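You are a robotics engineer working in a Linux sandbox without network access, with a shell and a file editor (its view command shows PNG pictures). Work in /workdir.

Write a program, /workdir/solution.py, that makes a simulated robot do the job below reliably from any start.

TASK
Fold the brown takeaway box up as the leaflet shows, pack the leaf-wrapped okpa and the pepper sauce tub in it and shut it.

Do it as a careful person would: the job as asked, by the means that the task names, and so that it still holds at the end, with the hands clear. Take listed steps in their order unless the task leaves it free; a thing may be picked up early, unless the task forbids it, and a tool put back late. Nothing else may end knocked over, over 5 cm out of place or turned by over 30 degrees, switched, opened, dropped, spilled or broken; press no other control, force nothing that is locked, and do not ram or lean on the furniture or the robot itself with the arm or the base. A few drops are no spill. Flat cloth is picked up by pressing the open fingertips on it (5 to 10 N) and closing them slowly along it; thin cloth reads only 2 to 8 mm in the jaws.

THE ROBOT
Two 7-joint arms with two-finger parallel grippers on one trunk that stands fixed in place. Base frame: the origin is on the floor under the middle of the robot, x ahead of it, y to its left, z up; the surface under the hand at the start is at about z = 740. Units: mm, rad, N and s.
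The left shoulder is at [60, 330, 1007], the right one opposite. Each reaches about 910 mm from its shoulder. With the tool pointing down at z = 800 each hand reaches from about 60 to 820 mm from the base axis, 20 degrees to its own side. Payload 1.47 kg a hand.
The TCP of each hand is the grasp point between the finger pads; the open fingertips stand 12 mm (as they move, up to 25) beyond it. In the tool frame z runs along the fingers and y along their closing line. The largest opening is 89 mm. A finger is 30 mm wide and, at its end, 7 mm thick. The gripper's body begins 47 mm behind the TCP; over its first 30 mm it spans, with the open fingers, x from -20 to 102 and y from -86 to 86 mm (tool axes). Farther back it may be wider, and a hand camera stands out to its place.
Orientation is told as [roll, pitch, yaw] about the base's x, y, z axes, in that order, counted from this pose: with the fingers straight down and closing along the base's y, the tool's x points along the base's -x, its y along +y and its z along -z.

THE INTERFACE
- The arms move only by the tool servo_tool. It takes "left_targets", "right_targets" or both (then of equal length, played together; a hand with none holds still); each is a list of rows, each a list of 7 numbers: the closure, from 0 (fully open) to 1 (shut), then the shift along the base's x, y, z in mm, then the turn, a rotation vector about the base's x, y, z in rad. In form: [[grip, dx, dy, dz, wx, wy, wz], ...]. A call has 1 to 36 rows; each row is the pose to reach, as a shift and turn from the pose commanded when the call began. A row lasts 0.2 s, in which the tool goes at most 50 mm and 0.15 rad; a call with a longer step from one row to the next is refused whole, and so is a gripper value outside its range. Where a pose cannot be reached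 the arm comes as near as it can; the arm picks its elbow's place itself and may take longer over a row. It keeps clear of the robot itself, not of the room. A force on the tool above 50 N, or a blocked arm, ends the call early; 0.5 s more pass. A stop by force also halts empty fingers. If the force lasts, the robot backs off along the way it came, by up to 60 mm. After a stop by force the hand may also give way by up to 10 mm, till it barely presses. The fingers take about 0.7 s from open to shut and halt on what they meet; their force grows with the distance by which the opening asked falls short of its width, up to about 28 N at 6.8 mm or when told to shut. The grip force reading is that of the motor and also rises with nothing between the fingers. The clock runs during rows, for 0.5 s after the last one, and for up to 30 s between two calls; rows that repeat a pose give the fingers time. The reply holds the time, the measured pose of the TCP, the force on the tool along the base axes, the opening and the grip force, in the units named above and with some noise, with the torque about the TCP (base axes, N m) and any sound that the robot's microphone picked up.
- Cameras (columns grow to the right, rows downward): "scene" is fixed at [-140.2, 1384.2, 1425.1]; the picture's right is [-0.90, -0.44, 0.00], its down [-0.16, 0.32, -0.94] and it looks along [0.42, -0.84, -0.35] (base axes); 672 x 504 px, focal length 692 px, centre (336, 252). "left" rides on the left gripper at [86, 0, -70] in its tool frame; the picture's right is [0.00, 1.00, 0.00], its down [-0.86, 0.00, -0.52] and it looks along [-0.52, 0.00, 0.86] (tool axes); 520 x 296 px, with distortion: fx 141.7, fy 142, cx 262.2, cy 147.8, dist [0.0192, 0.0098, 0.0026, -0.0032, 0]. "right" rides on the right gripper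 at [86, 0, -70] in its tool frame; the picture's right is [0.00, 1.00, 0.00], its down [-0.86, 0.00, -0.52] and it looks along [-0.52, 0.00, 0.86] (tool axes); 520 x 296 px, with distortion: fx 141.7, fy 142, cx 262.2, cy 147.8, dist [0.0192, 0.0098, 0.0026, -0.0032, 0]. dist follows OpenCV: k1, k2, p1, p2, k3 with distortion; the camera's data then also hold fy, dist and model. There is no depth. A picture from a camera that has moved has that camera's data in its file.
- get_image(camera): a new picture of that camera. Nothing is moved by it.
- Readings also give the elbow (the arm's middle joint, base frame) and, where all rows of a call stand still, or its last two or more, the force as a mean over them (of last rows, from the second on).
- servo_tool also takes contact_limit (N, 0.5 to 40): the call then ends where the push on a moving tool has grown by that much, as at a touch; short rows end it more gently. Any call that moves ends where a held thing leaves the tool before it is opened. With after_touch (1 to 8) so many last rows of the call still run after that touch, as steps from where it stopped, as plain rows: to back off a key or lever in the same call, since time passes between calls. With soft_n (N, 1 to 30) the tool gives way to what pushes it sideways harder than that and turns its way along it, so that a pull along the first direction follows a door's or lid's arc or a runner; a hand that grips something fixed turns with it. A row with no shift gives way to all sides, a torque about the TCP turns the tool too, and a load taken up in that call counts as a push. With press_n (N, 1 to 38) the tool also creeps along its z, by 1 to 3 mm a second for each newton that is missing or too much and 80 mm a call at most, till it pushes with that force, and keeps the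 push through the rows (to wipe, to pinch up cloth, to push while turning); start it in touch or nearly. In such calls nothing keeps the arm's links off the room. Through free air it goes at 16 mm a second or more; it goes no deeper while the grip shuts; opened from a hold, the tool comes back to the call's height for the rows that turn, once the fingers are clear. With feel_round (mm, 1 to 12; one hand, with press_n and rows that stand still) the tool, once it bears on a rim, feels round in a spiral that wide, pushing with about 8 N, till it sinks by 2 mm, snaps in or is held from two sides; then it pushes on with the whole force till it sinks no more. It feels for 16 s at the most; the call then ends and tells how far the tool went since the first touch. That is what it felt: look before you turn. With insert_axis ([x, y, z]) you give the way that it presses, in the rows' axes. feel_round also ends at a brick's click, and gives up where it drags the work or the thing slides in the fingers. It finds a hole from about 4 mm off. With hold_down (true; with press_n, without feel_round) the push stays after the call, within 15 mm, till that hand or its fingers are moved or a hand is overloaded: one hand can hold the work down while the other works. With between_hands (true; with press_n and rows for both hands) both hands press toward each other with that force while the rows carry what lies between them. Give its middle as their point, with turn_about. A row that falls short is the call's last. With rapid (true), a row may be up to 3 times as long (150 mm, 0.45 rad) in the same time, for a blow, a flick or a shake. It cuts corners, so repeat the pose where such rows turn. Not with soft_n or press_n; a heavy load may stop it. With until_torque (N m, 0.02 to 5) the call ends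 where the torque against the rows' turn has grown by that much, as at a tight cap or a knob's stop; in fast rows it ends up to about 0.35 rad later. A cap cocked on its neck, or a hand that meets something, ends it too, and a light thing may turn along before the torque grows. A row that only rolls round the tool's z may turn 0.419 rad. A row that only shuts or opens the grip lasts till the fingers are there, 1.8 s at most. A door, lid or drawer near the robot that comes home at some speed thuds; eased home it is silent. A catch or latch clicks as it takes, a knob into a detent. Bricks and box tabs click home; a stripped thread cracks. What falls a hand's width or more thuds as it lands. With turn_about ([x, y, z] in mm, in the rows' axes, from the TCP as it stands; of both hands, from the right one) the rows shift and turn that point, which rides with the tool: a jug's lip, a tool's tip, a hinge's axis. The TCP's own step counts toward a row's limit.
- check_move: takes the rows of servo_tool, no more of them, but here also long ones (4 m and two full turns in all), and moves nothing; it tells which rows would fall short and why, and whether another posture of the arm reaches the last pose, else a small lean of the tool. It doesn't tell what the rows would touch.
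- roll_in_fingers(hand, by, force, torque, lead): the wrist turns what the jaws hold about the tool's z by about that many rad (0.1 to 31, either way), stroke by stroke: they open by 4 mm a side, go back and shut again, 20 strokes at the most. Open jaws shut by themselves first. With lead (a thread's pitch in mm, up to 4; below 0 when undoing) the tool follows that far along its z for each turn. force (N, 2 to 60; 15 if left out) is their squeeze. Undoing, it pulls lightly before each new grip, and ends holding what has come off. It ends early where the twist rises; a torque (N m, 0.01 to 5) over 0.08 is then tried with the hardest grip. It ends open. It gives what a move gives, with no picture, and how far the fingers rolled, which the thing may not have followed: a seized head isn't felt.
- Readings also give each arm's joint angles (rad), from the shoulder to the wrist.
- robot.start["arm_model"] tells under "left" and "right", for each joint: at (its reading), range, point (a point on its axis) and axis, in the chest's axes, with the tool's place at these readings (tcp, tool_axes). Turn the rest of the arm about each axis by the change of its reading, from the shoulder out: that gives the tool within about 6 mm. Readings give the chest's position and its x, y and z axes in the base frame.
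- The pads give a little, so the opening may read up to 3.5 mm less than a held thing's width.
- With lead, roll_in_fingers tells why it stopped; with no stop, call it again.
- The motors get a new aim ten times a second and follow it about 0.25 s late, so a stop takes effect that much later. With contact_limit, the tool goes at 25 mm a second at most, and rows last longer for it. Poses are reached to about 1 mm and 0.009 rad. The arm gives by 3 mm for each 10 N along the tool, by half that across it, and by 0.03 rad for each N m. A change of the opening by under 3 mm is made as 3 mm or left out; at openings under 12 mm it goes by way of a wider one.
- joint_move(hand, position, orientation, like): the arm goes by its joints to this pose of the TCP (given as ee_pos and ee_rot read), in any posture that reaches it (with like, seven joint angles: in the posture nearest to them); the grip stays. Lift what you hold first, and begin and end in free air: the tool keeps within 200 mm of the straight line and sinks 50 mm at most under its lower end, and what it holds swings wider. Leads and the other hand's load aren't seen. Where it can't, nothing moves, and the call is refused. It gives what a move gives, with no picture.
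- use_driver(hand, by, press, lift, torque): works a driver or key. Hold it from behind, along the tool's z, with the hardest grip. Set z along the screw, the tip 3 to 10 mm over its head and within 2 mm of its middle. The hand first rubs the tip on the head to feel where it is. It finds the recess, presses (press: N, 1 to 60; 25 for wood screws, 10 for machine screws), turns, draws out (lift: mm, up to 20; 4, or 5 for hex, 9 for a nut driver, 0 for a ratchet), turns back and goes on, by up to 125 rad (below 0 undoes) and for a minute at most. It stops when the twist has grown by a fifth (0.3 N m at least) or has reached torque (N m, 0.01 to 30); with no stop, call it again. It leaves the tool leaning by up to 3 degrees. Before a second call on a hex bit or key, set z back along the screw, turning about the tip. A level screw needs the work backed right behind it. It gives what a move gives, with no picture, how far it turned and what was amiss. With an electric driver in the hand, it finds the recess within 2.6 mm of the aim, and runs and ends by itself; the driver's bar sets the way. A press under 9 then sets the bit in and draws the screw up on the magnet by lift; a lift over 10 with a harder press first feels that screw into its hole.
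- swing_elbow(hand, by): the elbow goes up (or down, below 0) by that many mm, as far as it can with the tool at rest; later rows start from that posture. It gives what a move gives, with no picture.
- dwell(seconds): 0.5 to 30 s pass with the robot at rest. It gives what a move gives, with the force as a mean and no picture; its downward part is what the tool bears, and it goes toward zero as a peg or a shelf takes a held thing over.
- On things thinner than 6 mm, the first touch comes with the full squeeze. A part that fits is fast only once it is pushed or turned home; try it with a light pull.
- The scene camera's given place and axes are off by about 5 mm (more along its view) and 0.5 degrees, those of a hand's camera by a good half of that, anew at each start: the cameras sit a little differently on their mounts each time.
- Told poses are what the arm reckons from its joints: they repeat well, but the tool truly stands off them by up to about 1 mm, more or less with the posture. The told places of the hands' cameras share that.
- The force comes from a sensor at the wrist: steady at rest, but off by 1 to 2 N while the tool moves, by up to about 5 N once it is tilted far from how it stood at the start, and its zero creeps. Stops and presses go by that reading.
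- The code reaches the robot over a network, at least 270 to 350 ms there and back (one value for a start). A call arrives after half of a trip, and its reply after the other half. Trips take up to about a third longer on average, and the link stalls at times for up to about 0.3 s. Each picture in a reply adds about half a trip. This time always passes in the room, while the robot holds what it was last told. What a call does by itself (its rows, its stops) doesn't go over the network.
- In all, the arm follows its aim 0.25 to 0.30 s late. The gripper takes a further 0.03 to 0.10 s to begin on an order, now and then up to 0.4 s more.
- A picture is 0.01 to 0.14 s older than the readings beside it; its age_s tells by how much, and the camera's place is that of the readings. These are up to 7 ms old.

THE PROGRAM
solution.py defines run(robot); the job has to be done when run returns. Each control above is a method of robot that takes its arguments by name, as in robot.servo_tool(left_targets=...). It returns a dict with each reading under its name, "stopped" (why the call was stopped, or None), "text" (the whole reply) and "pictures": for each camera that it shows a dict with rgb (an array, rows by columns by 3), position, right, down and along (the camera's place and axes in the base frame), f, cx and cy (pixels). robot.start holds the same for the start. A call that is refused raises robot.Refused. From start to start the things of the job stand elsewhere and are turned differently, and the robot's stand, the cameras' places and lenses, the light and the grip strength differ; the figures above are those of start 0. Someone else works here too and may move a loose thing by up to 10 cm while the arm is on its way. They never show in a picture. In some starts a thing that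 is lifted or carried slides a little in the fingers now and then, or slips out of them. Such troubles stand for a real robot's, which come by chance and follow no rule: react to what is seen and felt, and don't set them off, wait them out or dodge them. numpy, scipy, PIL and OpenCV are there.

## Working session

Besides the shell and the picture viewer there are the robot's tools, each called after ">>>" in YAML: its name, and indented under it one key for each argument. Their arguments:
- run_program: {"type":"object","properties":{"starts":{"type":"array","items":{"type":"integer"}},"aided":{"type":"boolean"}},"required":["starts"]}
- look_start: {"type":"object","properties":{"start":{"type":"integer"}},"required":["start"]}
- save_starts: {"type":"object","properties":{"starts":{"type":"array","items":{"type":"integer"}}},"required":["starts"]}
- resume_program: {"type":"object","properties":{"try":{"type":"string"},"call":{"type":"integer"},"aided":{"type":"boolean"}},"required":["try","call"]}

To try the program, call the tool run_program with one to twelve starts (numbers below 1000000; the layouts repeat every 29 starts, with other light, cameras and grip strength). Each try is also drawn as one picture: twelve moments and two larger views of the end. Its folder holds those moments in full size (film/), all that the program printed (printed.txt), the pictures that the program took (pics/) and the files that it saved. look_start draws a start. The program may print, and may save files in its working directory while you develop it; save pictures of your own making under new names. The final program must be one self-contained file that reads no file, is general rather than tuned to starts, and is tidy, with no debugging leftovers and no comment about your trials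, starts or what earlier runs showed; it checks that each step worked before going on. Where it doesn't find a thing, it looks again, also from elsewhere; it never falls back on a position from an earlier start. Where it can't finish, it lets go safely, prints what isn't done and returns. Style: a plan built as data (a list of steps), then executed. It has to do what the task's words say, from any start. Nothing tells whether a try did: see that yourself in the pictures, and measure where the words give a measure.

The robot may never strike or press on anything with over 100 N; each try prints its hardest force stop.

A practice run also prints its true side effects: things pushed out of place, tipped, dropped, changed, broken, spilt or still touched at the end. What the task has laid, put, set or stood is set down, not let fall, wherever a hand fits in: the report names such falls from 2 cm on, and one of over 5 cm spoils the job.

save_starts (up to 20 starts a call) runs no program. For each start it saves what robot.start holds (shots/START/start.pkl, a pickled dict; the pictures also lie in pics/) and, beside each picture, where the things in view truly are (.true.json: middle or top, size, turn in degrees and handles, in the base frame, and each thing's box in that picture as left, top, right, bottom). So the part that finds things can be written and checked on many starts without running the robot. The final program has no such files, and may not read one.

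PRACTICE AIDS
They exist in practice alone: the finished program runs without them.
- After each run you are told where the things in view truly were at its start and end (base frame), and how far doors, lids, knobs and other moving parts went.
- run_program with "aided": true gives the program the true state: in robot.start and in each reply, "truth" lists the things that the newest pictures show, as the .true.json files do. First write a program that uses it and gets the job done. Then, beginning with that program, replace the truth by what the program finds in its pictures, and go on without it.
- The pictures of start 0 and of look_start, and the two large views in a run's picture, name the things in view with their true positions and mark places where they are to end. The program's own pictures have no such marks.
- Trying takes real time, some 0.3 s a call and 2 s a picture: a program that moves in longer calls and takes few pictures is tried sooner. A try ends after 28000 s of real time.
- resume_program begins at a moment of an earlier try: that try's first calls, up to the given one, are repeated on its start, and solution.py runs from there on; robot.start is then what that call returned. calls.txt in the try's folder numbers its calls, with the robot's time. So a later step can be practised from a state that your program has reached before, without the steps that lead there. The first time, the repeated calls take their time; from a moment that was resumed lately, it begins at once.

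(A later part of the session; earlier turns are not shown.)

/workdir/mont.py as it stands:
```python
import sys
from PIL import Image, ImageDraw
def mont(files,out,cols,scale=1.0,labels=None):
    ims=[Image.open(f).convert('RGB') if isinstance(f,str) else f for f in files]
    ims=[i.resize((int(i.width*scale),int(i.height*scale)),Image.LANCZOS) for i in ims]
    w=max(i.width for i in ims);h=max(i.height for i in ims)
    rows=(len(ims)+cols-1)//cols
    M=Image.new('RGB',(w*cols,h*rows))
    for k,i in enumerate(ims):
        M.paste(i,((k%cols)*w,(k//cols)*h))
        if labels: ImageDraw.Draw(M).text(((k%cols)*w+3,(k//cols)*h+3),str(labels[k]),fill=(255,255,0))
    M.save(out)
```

View /workdir/v/m2.png

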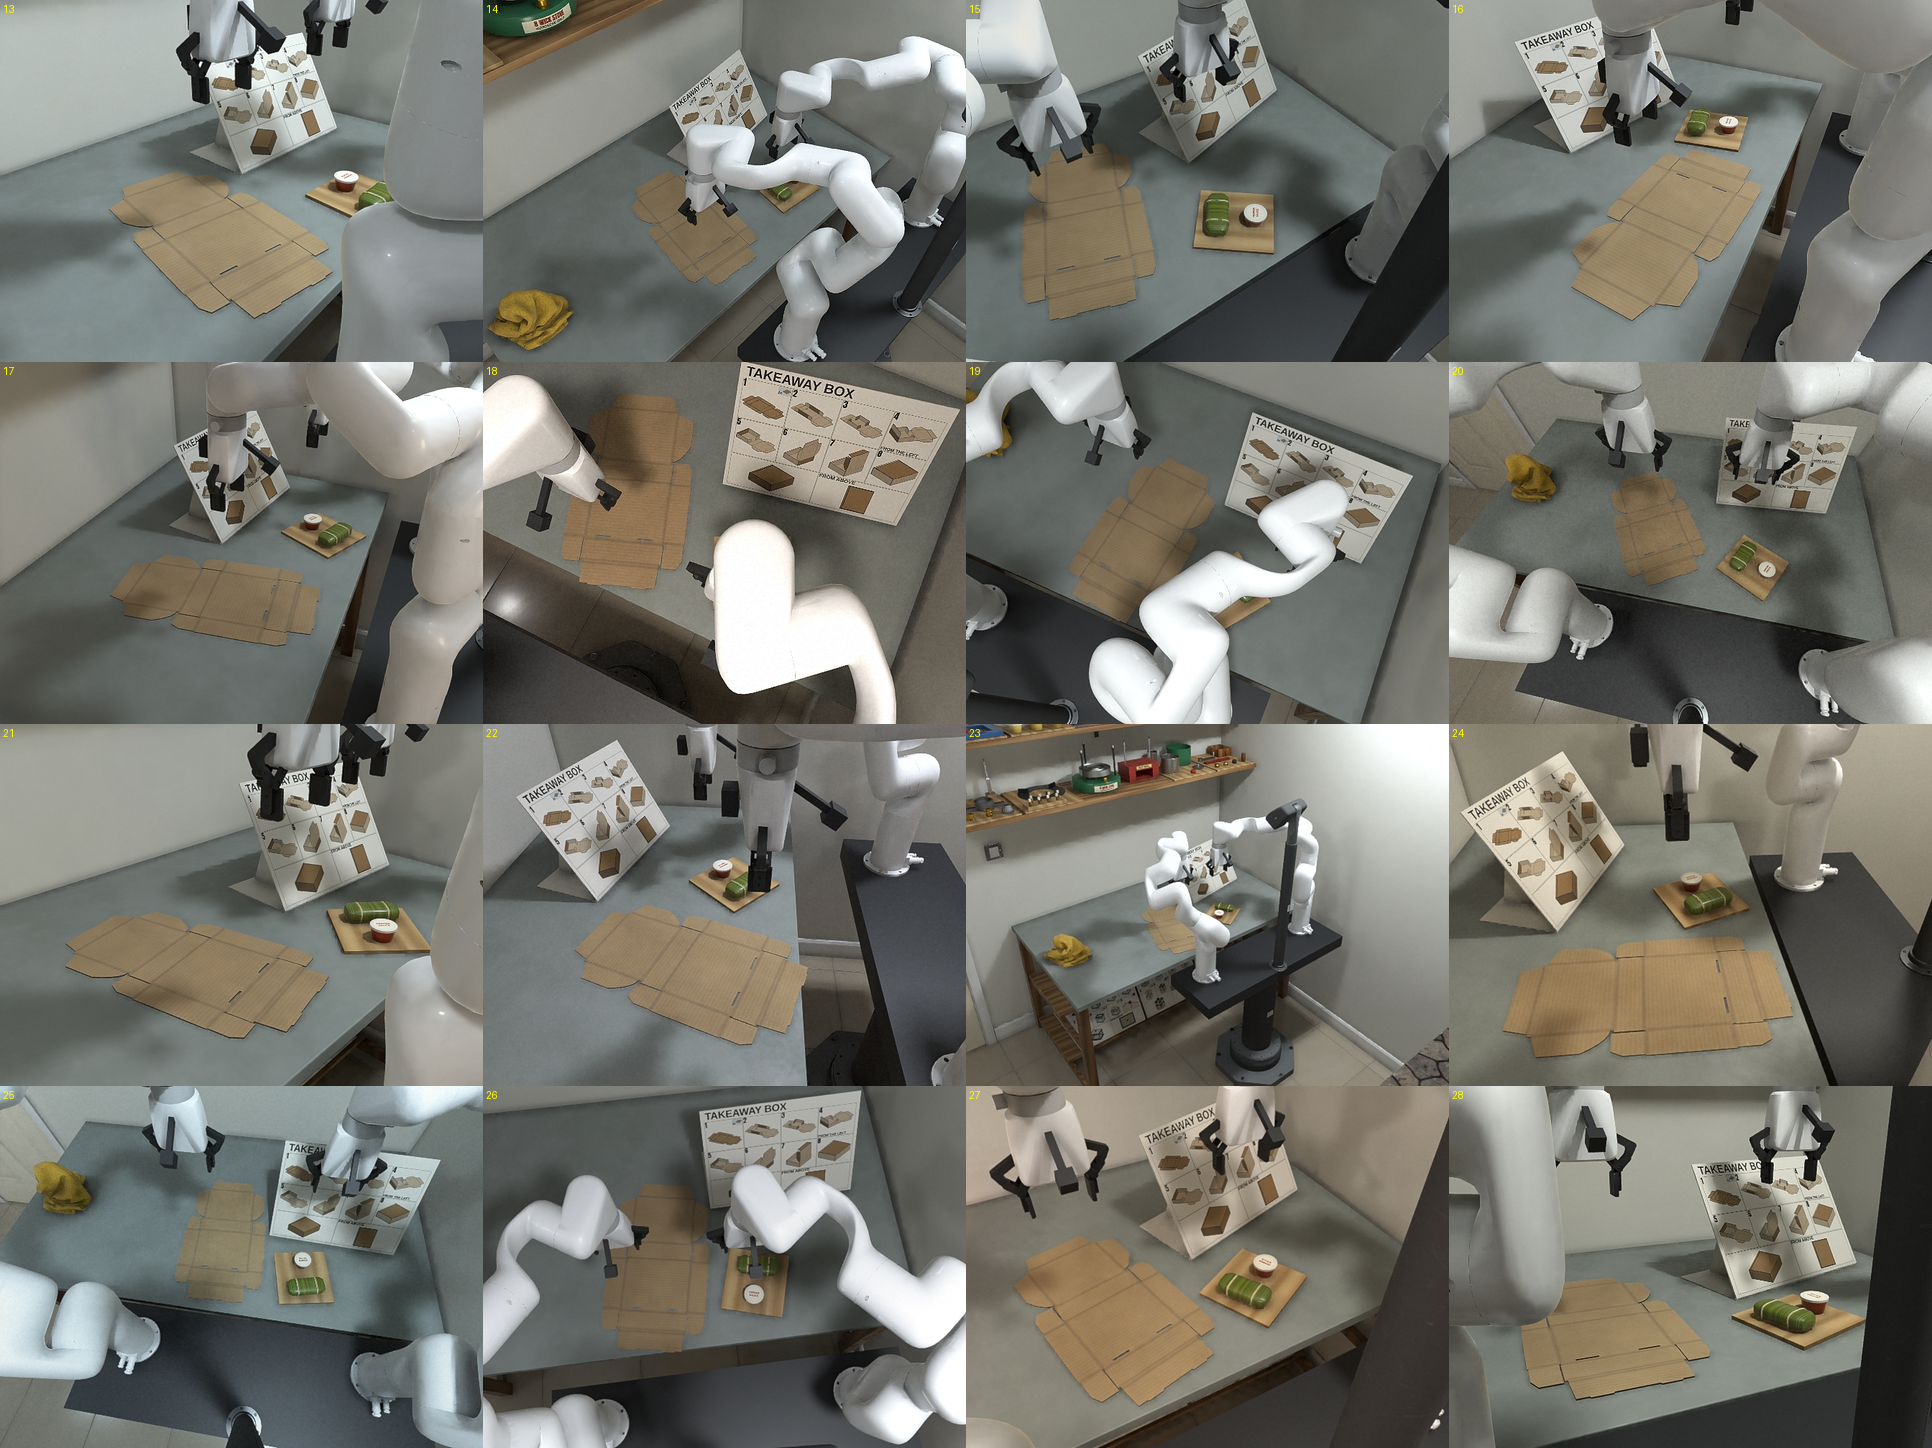

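View /workdir/v/a.png

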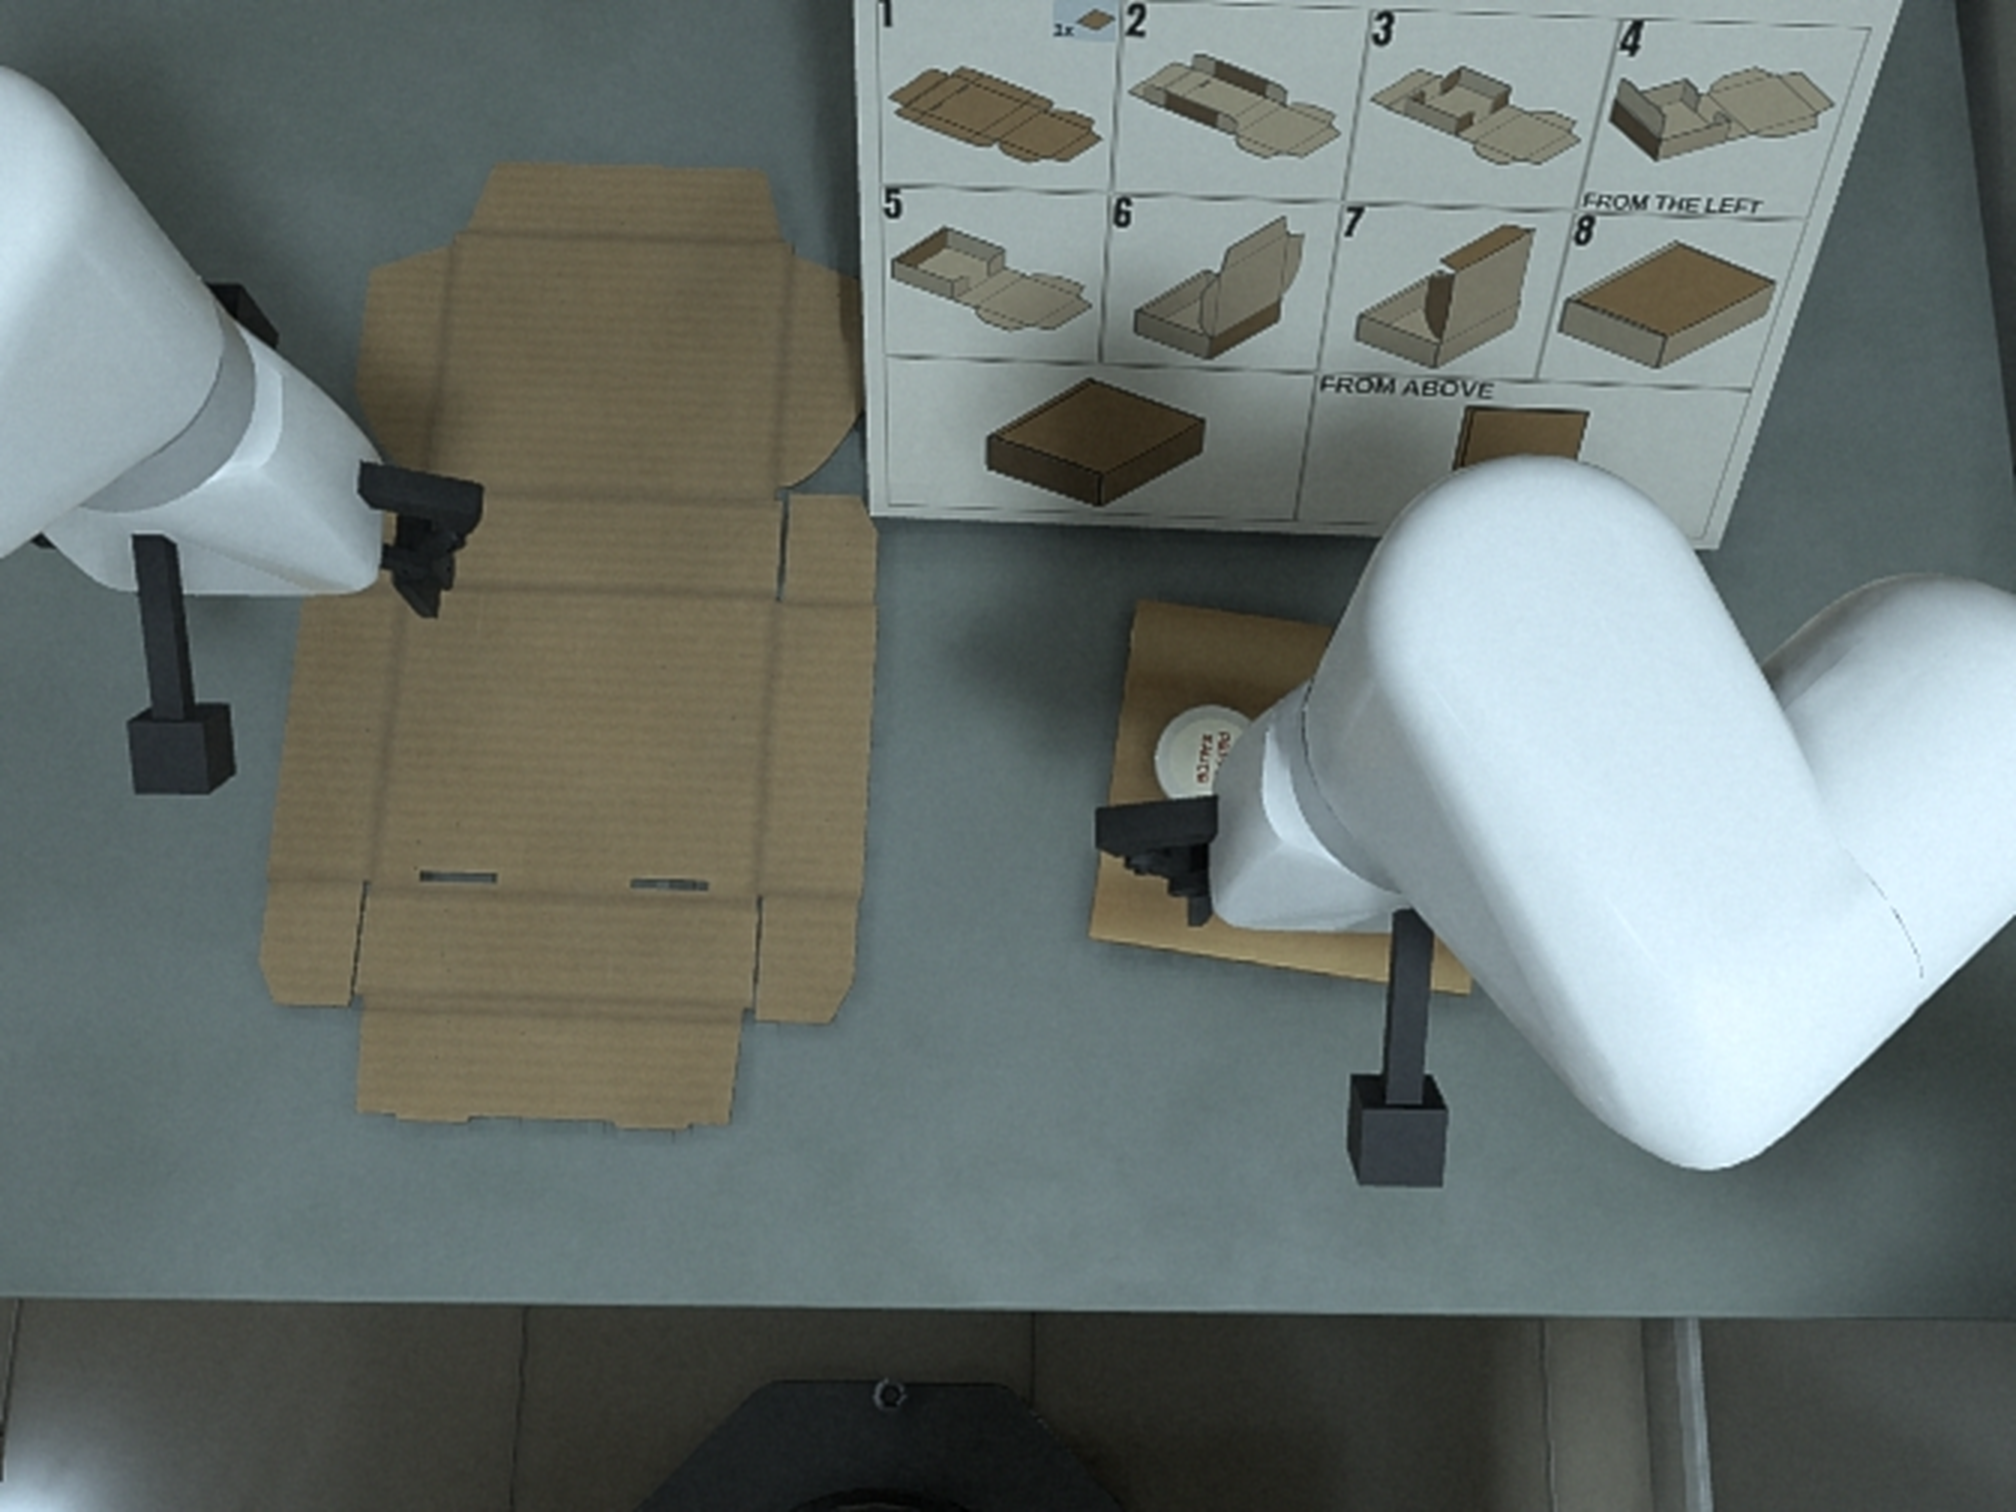

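```bash
cd /workdir; cat > lib0.py <<'E'
import numpy as np, json, pickle
from scipy.spatial.transform import Rotation as Rot
from PIL import Image
R0=np.diag([-1.,1.,-1.])
def rpy2R(r): return Rot.from_euler('xyz',r).as_matrix()@R0
def R2rpy(R): return Rot.from_matrix(R@R0.T).as_euler('xyz')
def rot(axis,deg):
    a=np.array(axis,float); return Rot.from_rotvec(a/np.linalg.norm(a)*np.radians(deg)).as_matrix()
X,Y,Z=np.eye(3)
class Bot:
    def __init__(s,robot):
        s.r=robot; s.last=robot.start; s.p={}; s.R={}; s.g={}
        for h in('left','right'):
            s.sync(h); s.g[h]=float(np.clip(1-s.last[h+'_finger_gap']/88.8,0,1))
    def sync(s,h):
        s.p[h]=np.array(s.last[h+'_ee_pos'],float); s.R[h]=rpy2R(s.last[h+'_ee_rot'])
    def go(s,step=40,turn=0.13,show=False,**kw):
        """left=[(p,R,g),...] waypoints"""
        way={h:kw.pop(h) for h in('left','right') if h in kw}
        for h in way:
            if isinstance(way[h],tuple): way[h]=[way[h]]
        n=max(len(w) for w in way.values())
        cur={h:(s.p[h],s.R[h],s.g[h]) for h in way}; rows={h:[] for h in way}
        for i in range(n):
            nx={}
            for h in way:
                w=way[h][min(i,len(way[h])-1)]
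                nx[h]=tuple(c if v is None else (np.array(v,float) if k<2 else v) for k,(v,c) in enumerate(zip(w,cur[h])))
            m=1
            for h in way:
                m=max(m,int(np.ceil(np.linalg.norm(nx[h][0]-cur[h][0])/step)),int(np.ceil(Rot.from_matrix(nx[h][1]@cur[h][1].T).magnitude()/turn)))
            for h in way:
                rv=Rot.from_matrix(nx[h][1]@cur[h][1].T).as_rotvec()
                for k in range(1,m+1):
                    t=k/m
                    rows[h].append((cur[h][0]+t*(nx[h][0]-cur[h][0]),Rot.from_rotvec(rv*t).as_matrix()@cur[h][1],nx[h][2]))
            cur=nx
        N=len(next(iter(rows.values())))
        for a in range(0,N,36):
            args={h+'_targets':[[float(g),*map(float,p-s.p[h]),*map(float,Rot.from_matrix(R@s.R[h].T).as_rotvec())] for p,R,g in rows[h][a:a+36]] for h in way}
            s.last=s.r.servo_tool(**args,**kw)
            for h in way: s.p[h],s.R[h],s.g[h]=rows[h][a:a+36][-1]
            if show: print(s.last['text'])
            if s.last['stopped'] or 'press_n' in kw:
                print('stopped:',s.last['stopped'])
                for h in way: s.sync(h)
                break
        return s.last
    def pic(s,cam,name=None):
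        r=s.r.get_image(camera=cam); p=r['pictures'][cam]
        return r
E
cat > solution.py <<'E'
from lib0 import *
def run(robot):
    b=Bot(robot)
    print([t['name'] for t in robot.start['truth']] if isinstance(robot.start['truth'],list) else robot.start['truth'])
    r=b.go(left=([480,119,960],rot(Y,31)@R0,0),right=([560,-230,960],rot(Y,-25)@R0,0),show=True)
    print(r.keys(), r['pictures'].keys())
    r=b.pic('right'); print(r['text']); print(r['truth'])
    b.pic('left')
    b.go(right=([640,-230,900],rot(Y,-25)@R0,1),show=True)
    b.pic('right')
    b.go(right=([500,-200,960],R0,1),left=([560,119,860],rot(Y,31)@R0,1))
    b.pic('left')
    b.pic('scene')
    b.go(right=([450,-100,900],rot(Z,90)@rot(Y,-45)@R0,0),left=([450,80,930],rot(Z,-90)@R0,1),show=True)
    b.pic('right')
    b.go(left=[(None,None,0)]*5)
    b.pic('right')
    b.go(left=([450,80,930],R0,1))
    b.pic('right')
    b.pic('scene')
E
```

```text
(no output)
```

>>> run_program:
  starts: [10]
  aided: true

```text
start 10: the program crashed; ended at 0 s after 0 calls; force stops 0; side effects: none; picture: runs/003_start10/film.png
truly, at the start (base frame, mm): brown takeaway box middle [539.0, 119.0, 741.0], turned -91.0 degrees; leaf-wrapped okpa middle [510.0, -270.0, 765.0], turned 175.0 degrees; brown takeaway box inside top [541.0, 119.0, 743.0], turned -91.0 degrees; pepper sauce tub middle [522.0, -184.0, 764.0], turned 172.0 degrees; brown takeaway box left side middle [542.0, 236.0, 741.0], turned to 0.0 degrees (shut 90.0, open 0.0); brown takeaway box front wall middle [437.0, 121.0, 741.0], turned to -0.0 degrees (shut 90.0, open 0.0); brown takeaway box left front ear middle [439.0, 238.0, 741.0], turned to -0.0 degrees (shut 90.0, open 0.0); brown takeaway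 box left back ear middle [643.0, 233.0, 741.0], turned to 0.0 degrees (shut 90.0, open 0.0); brown takeaway box back wall middle [641.0, 117.0, 741.0], turned to -0.0 degrees (shut 90.0, open 0.0); brown takeaway box wall top middle [409.0, 122.0, 741.0], turned to -0.0 degrees (shut 90.0, open 0.0); brown takeaway box inner wall middle [381.0, 122.0, 741.0], turned to -0.0 degrees (shut 90.0, open 0.0); serving board middle [516.0, -229.0, 744.0], turned 172.0 degrees; brown takeaway box right side middle [536.0, 2.0, 741.0], turned to 0.0 degrees (shut 90.0, open 0.0); brown takeaway box right front ear middle [434.0, 5.0, 741.0], turned to -0.0 degrees (shut 90.0, open 0.0); brown takeaway box right back ear middle [638.0, 0.0, 741.0], turned to 0.0 degrees (shut 90.0, open 0.0); brown takeaway box lid middle [737.0, 114.0, 741.0], turned to 0.0 degrees (shut 90.0, open 0.0)
truly, at the end (base frame, mm): brown takeaway box middle [539.0, 119.0, 741.0], turned -91.0 degrees; leaf-wrapped okpa middle [510.0, -270.0, 765.0], turned 175.0 degrees; brown takeaway box inside top [541.0, 119.0, 743.0], turned -91.0 degrees; pepper sauce tub middle [522.0, -184.0, 764.0], turned 172.0 degrees; brown takeaway box left side middle [542.0, 236.0, 741.0], turned to 0.0 degrees (shut 90.0, open 0.0); brown takeaway box front wall middle [437.0, 121.0, 741.0], turned to -0.0 degrees (shut 90.0, open 0.0); brown takeaway box left front ear middle [439.0, 238.0, 741.0], turned to -0.0 degrees (shut 90.0, open 0.0); brown takeaway box left back ear middle [643.0, 233.0, 741.0], turned to 0.0 degrees (shut 90.0, open 0.0); brown takeaway box back wall middle [641.0, 117.0, 741.0], turned to -0.0 degrees (shut 90.0, open 0.0); brown takeaway box wall top middle [409.0, 122.0, 741.0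], turned to -0.0 degrees (shut 90.0, open 0.0); brown takeaway box inner wall middle [381.0, 122.0, 741.0], turned to -0.0 degrees (shut 90.0, open 0.0); serving board middle [516.0, -229.0, 744.0], turned 172.0 degrees; brown takeaway box right side middle [536.0, 2.0, 741.0], turned to 0.0 degrees (shut 90.0, open 0.0); brown takeaway box right front ear middle [434.0, 5.0, 741.0], turned to -0.0 degrees (shut 90.0, open 0.0); brown takeaway box right back ear middle [638.0, 0.0, 741.0], turned to 0.0 degrees (shut 90.0, open 0.0); brown takeaway box lid middle [737.0, 114.0, 741.0], turned to 0.0 degrees (shut 90.0, open 0.0)
truly, parts that move: brown takeaway box left side turns from 90 (shut) to 0 (open) degrees: 0 at the start, 0 to 0 on the way, 0 at the end; brown takeaway box front wall turns from 90 (shut) to 0 (open) degrees: -0 at the start, -0 to -0 on the way, -0 at the end; brown takeaway box left front ear turns from 90 (shut) to 0 (open) degrees: -0 at the start, -0 to -0 on the way, -0 at the end; brown takeaway box left back ear turns from 90 (shut) to 0 (open) degrees: 0 at the start, 0 to 0 on the way, 0 at the end; brown takeaway box back wall turns from 90 (shut) to 0 (open) degrees: -0 at the start, -0 to -0 on the way, -0 at the end; brown takeaway box wall top turns from 90 (shut) to 0 (open) degrees: -0 at the start, -0 to -0 on the way, -0 at the end; brown takeaway box inner wall turns from 90 (shut) to 0 (open) degrees: -0 at the start, -0 to -0 on the way, -0 at the end; brown takeaway box right side turns from 90 (shut) to 0 (open) degrees: 0 at the start, 0 to 0 on the way, 0 at the end
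Traceback (most recent call last):
  File "solution.py", line 1, in <module>
    from lib0 import *
ModuleNotFoundError: No module named 'lib0'
```

```bash
cd /workdir; sed 1d solution.py > e.py; cat lib0.py e.py > solution.py
```

```text
(no output)
```

>>> run_program:
  starts: [10]
  aided: true

```text
start 10: the program ran to its end; ended at 18 s after 15 calls; force stops 0; side effects: none; picture: runs/004_start10/film.png
truly, at the start (base frame, mm): brown takeaway box middle [539.0, 119.0, 741.0], turned -91.0 degrees; leaf-wrapped okpa middle [510.0, -270.0, 765.0], turned 175.0 degrees; brown takeaway box inside top [541.0, 119.0, 743.0], turned -91.0 degrees; pepper sauce tub middle [522.0, -184.0, 764.0], turned 172.0 degrees; brown takeaway box left side middle [542.0, 236.0, 741.0], turned to 0.0 degrees (shut 90.0, open 0.0); brown takeaway box front wall middle [437.0, 121.0, 741.0], turned to -0.0 degrees (shut 90.0, open 0.0); brown takeaway box left front ear middle [439.0, 238.0, 741.0], turned to -0.0 degrees (shut 90.0, open 0.0); brown takeaway box left back ear middle [643.0, 233.0, 741.0], turned to 0.0 degrees (shut 90.0, open 0.0); brown takeaway box back wall middle [641.0, 117.0, 741.0], turned to -0.0 degrees (shut 90.0, open 0.0); brown takeaway box wall top middle [409.0, 122.0, 741.0], turned to -0.0 degrees (shut 90.0, open 0.0); brown takeaway box inner wall middle [381.0, 122.0, 741.0], turned to -0.0 degrees (shut 90.0, open 0.0); serving board middle [516.0, -229.0, 744.0], turned 172.0 degrees; brown takeaway box right side middle [536.0, 2.0, 741.0], turned to 0.0 degrees (shut 90.0, open 0.0); brown takeaway box right front ear middle [434.0, 5.0, 741.0], turned to -0.0 degrees (shut 90.0, open 0.0); brown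 takeaway box right back ear middle [638.0, 0.0, 741.0], turned to 0.0 degrees (shut 90.0, open 0.0); brown takeaway box lid middle [737.0, 114.0, 741.0], turned to 0.0 degrees (shut 90.0, open 0.0)
truly, at the end (base frame, mm): brown takeaway box middle [539.0, 119.0, 741.0], turned -91.0 degrees; leaf-wrapped okpa middle [510.0, -270.0, 765.0], turned 175.0 degrees; brown takeaway box inside top [541.0, 119.0, 743.0], turned -91.0 degrees; pepper sauce tub middle [522.0, -184.0, 764.0], turned 172.0 degrees; brown takeaway box front wall middle [437.0, 121.0, 741.0], turned to -0.0 degrees (shut 90.0, open 0.0); brown takeaway box wall top middle [409.0, 122.0, 741.0], turned to -0.0 degrees (shut 90.0, open 0.0); brown takeaway box right front ear middle [434.0, 5.0, 741.0], turned to -0.0 degrees (shut 90.0, open 0.0); serving board middle [516.0, -229.0, 744.0], turned 172.0 degrees; brown takeaway box inner wall middle [381.0, 122.0, 741.0], turned to -0.0 degrees (shut 90.0, open 0.0); brown takeaway box right side middle [536.0, 2.0, 741.0], turned to 0.0 degrees (shut 90.0, open 0.0); brown takeaway box left front ear middle [439.0, 238.0, 741.0], turned to -0.0 degrees (shut 90.0, open 0.0); brown takeaway box left side middle [542.0, 236.0, 741.0], turned to 0.0 degrees (shut 90.0, open 0.0); brown takeaway box back wall middle [641.0, 117.0, 741.0], turned to -0.0 degrees (shut 90.0, open 0.0); brown takeaway box right back ear middle [638.0, 0.0, 741.0], turned to 0.0 degrees (shut 90.0, open 0.0); box leaflet middle [745.0, -232.0, 873.0], turned -92.0 degrees; brown takeaway box left back ear middle [643.0, 233.0, 741.0], turned to 0.0 degrees (shut 90.0, open 0.0)
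truly, parts that move: brown takeaway box left side turns from 90 (shut) to 0 (open) degrees: 0 at the start, 0 to 0 on the way, 0 at the end; brown takeaway box front wall turns from 90 (shut) to 0 (open) degrees: -0 at the start, -0 to -0 on the way, -0 at the end; brown takeaway box left front ear turns from 90 (shut) to 0 (open) degrees: -0 at the start, -0 to -0 on the way, -0 at the end; brown takeaway box left back ear turns from 90 (shut) to 0 (open) degrees: 0 at the start, 0 to 0 on the way, 0 at the end; brown takeaway box back wall turns from 90 (shut) to 0 (open) degrees: -0 at the start, -0 to -0 on the way, -0 at the end; brown takeaway box wall top turns from 90 (shut) to 0 (open) degrees: -0 at the start, -0 to -0 on the way, -0 at the end; brown takeaway box inner wall turns from 90 (shut) to 0 (open) degrees: -0 at the start, -0 to -0 on the way, -0 at the end; brown takeaway box right side turns from 90 (shut) to 0 (open) degrees: 0 at the start, 0 to 0 on the way, 0 at the end
15.0, 117.0, 741.0], 'now': -0.0, 'shut_open': [90.0, 0.0]}, {'name': 'brown takeaway box right back ear', 'centre': [638.0, 0.0, 741.0], 'handles': [[659.0, 4.0, 741.0]], 'moves': 'turns', 'axis': [-0.02, -1.0, 0.0], 'pivot': [609.0, 0.0, 741.0], 'now': 0.0, 'shut_open': [90.0, 0.0]}, {'name': 'brown takeaway box left back ear', 'centre': [643.0, 233.0, 741.0], 'handles': [[664.0, 223.0, 741.0]], 'moves': 'turns', 'axis': [-0.02, -1.0, 0.0], 'pivot': [615.0, 234.0, 741.0], 'now': 0.0, 'shut_open': [90.0, 0.0]}]
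time: 4.6
left_ee_pos: [480.1, 118.8, 960.1]
left_ee_rot: [0.0, 0.538, 0.002]
left_ft_force: [0.1, 0.0, -0.1]
left_ft_torque: [-0.02, 0.03, -0.01]
left_finger_gap: 89.0
left_finger_force: 0.1
left_joint angles: [2.679, -0.798, -1.908, 1.468, -0.368, 1.784, -2.335]
left_elbow: [280.0, 385.0, 1198.9]
right_ee_pos: [640.0, -229.9, 900.9]
right_ee_rot: [0.002, -0.433, 0.002]
right_ft_force: [0.5, -0.3, -0.3]
right_ft_torque: [0.06, 0.03, 0.01]
right_finger_gap: 0.0
right_finger_force: 18.9
right_joint angles: [2.393, -0.419, -2.164, 2.058, -0.836, 0.534, -2.363]
right_elbow: [197.2, -397.0, 1262.9]
right joints allow a turn about the tool's z of: [5.76, -0.873]
chest position: [0.0, 0.1, 1007.0]
chest axes: [[1.0, 0.0001, 0.0], [-0.0001, 1.0, 0.0], [0.0, 0.0, 1.0]]
time: 11.3
left_ee_pos: [513.6, 102.1, 888.9]
left_ee_rot: [-0.112, 0.316, -0.695]
left_ft_force: [0.2, -0.3, -0.1]
left_ft_torque: [0.03, 0.03, -0.02]
left_finger_gap: 0.0
left_finger_force: 20.9
left_joint angles: [2.712, -0.944, -1.836, 1.559, -0.731, 1.635, -2.859]
left_elbow: [303.9, 386.0, 1166.9]
right_ee_pos: [478.3, -158.8, 933.8]
right_ee_rot: [0.159, -0.314, 0.611]
right_ft_force: [0.8, 0.1, 0.3]
right_ft_torque: [-0.01, 0.11, 0.03]
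right_finger_gap: 89.0
right_finger_force: 0.0
right_joint angles: [1.684, -0.702, -1.299, 2.388, -0.653, 0.778, -2.981]
right_elbow: [131.1, -501.9, 1240.2]
left joints allow a turn about the tool's z of: [0.349, -6.109]
right joints allow a turn about the tool's z of: [6.283, -0.349]
the right forearm leant on something, up to 45 N
chest position: [0.0, -0.0, 1007.0]
chest axes: [[1.0, 0.0, 0.0], [0.0, 1.0, 0.0], [0.0, 0.0, 1.0]]
hardest press of base, trunk or arm so far: 44 N
stops so far: 1
stopped in row 8 (right hand): the arm was blocked (forearm on something outside); the commanded pose is now the measured one
stopped: stopped in row 8 (right hand): the arm was blocked (forearm on something outside); the commanded pose is now the measured one
```

```bash
cd /workdir; ls -R runs/004_start10; cat runs/004_start10/calls.txt; head -c 2500 runs/004_start10/printed.txt; grep -n "stopped" runs/004_start10/printed.txt | cut -c1-200
```

```text
runs/004_start10:
calls.txt
film
film.png
pics
printed.txt
solution.py

runs/004_start10/film:
00_0s.png
01_0s.png
02_7s.png
03_7s.png
04_8s.png
05_8s.png
06_14s.png
07_14s.png
08_18s.png
09_18s.png
10_18s.png
11_18s.png

runs/004_start10/pics:
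000_left.json
000_left.png
000_right.json
000_right.png
000_scene.json
000_scene.png
002_right.json
002_right.png
003_left.json
003_left.png
005_right.json
005_right.png
008_left.json
008_left.png
009_scene.json
009_scene.png
011_right.json
011_right.png
014_right.json
014_right.png
016_right.json
016_right.png
017_scene.json
017_scene.png
1 1.9 s servo_tool
2 2.3 s get_image
3 2.8 s get_image
4 4.6 s servo_tool
5 5.0 s get_image
6 7.1 s servo_tool
7 7.4 s get_image
8 8.0 s get_image
9 11.3 s servo_tool
10 11.7 s get_image
11 14.4 s servo_tool
12 14.8 s get_image
13 17.0 s servo_tool
14 17.4 s get_image
15 17.9 s get_image
['brown takeaway box', 'leaf-wrapped okpa', 'brown takeaway box inside', 'pepper sauce tub', 'brown takeaway box left side', 'brown takeaway box front wall', 'brown takeaway box left front ear', 'brown takeaway box left back ear', 'brown takeaway box back wall', 'brown takeaway box wall top', 'brown takeaway box inner wall', 'serving board', 'brown takeaway box right side', 'brown takeaway box right front ear', 'brown takeaway box right back ear', 'brown takeaway box lid']
time: 1.9
left_ee_pos: [480.1, 118.5, 960.1]
left_ee_rot: [0.0, 0.539, 0.002]
left_ft_force: [0.2, 0.1, -0.4]
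left_ft_torque: [-0.03, 0.06, 0.02]
left_finger_gap: 89.0
left_finger_force: 0.1
left_joint angles: [2.681, -0.798, -1.909, 1.466, -0.368, 1.785, -2.335]
left_elbow: [281.2, 384.0, 1199.1]
right_ee_pos: [559.9, -229.6, 960.2]
right_ee_rot: [-0.004, -0.438, 0.002]
right_ft_force: [-0.2, 0.0, -0.2]
right_ft_torque: [0.02, -0.04, 0.01]
right_finger_gap: 89.0
right_finger_force: 0.0
right_joint angles: [1.452, -0.279, -1.199, 2.306, -0.658, 0.595, -2.442]
right_elbow: [101.2, -398.0, 1294.0]
left joints allow a turn about the tool's z of: [1.222, -5.585]
right joints allow a turn about the tool's z of: [5.76, -0.873]
chest position: [0.0, -0.0, 1007.0]
chest axes: [[1.0, -0.0001, 0.0], [0.0001, 1.0, 0.0], [0.0, 0.0, 1.0]]
dict_keys(['stopped', 'text', 'time', 'left_ee_pos', 'left_ee_rot', 'left_ft_force', 'left_ft_torque', 'left_finger_gap', 'left_finger_force', 'left_joint angles', 'left_elbow', 'right_ee_pos', 'right_ee_rot', 'right_ft_force', 'right_ft_torque', 'right_finger_gap', 'right_finger_force', 'right_joint angles', 'right_elbow', "left joints allow a turn about the tool's z of", "right joints allow a turn about the tool's z of", 'chest position', 'chest axes', 'truth', 'pictures']) dict_keys([])
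taken
[{'name': 'brown takeaway box', 'centre': [539.0, 119.0, 741.0], 'size': [183.0, 153.0, 3.0], 'yaw': -91.0, 'tilt': 0, 'foot_top_z': [740.0, 743.0]}, {'name': 'leaf-wrapped okpa', 'centre': [510.0, -270.0, 765.0], 'size': [115.0, 53.0, 32.0], 'yaw': 175.0, 'tilt': 1, 'foot_top_z': [748.0, 781.0]}, {'name': 'brown takeaway box inside', 'top': [541.0, 119.0, 743.0], 'size': [156.0, 116.0], 'yaw': -91.0}, {'name': 'pepper sauce tub', 'centre': [522.0, -184.0, 764.0], 'size': [53.0, 53.0, 31.0], 'yaw': 172.0, 'tilt': 0, 'foot_top_z': [749.0, 780.0]}, {'name': 'serving board', 'centre': [516.0, -229.0, 744.0], 'size': [170.0, 180.0, 9.0], 'yaw': 172.0, 'tilt': 0, 'foot_top_z': [723:dict_keys(['stopped', 'text', 'time', 'left_ee_pos', 'left_ee_rot', 'left_ft_force', 'left_ft_torque', 'left_finger_gap', 'left_finger_force', 'left_joint angles', 'left_elbow', 'right_ee_pos', 'ri
70:stopped in row 8 (right hand): the arm was blocked (forearm on something outside); the commanded pose is now the measured one
71:stopped: stopped in row 8 (right hand): the arm was blocked (forearm on something outside); the commanded pose is now the measured one
```

View /workdir/runs/004_start10/film.png

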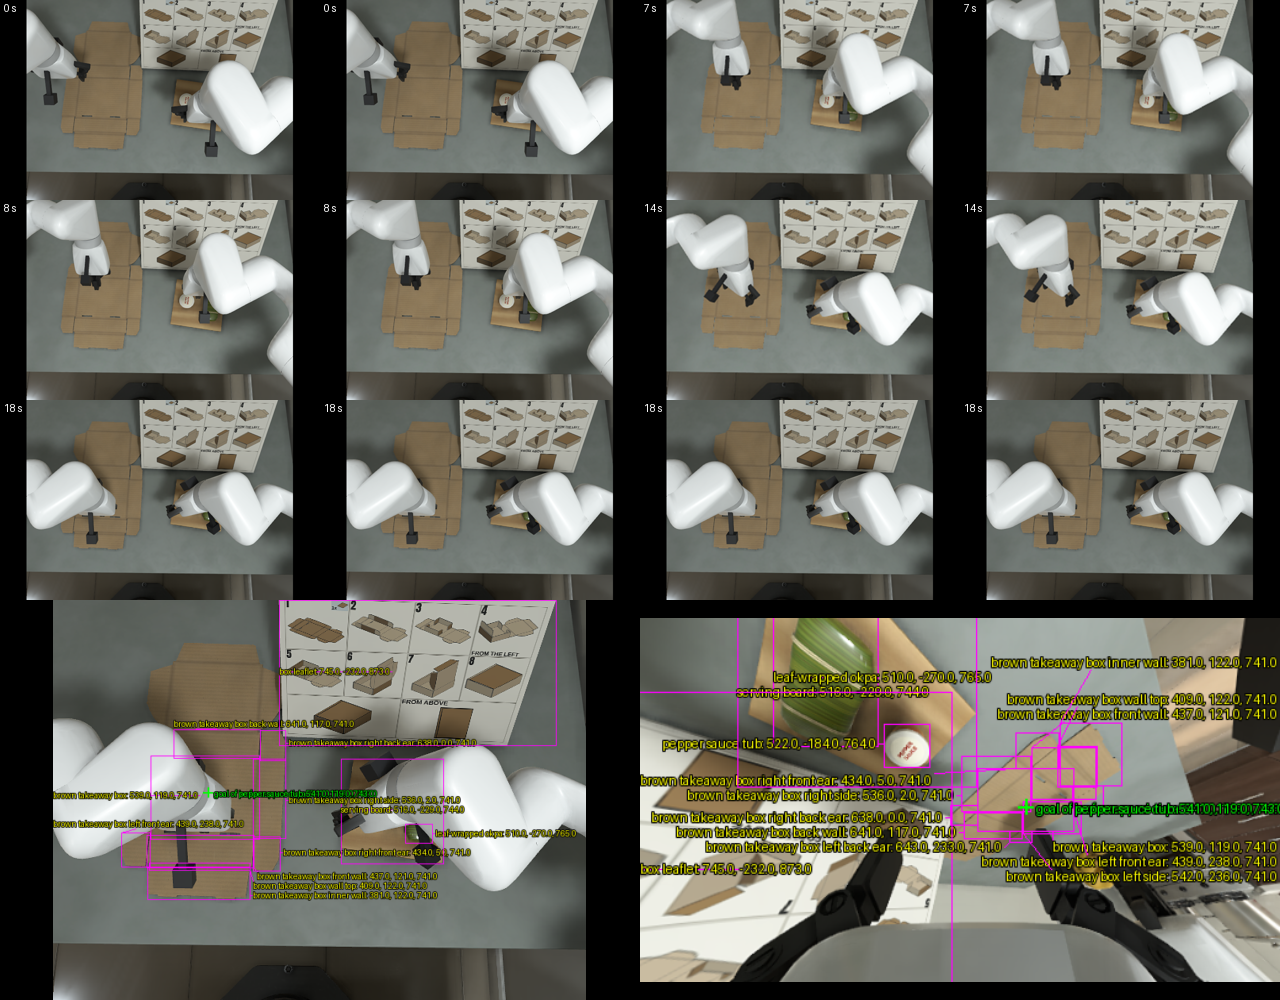

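```bash
cd /workdir; python3 -c "
from mont import mont
from PIL import Image
d='runs/004_start10/pics/'
mont([Image.open(d+f+'.png').rotate(180) for f in ['002_right','005_right','003_left','008_left']],'v/a.png',2,1.9)
"
```

```text
(no output)
```

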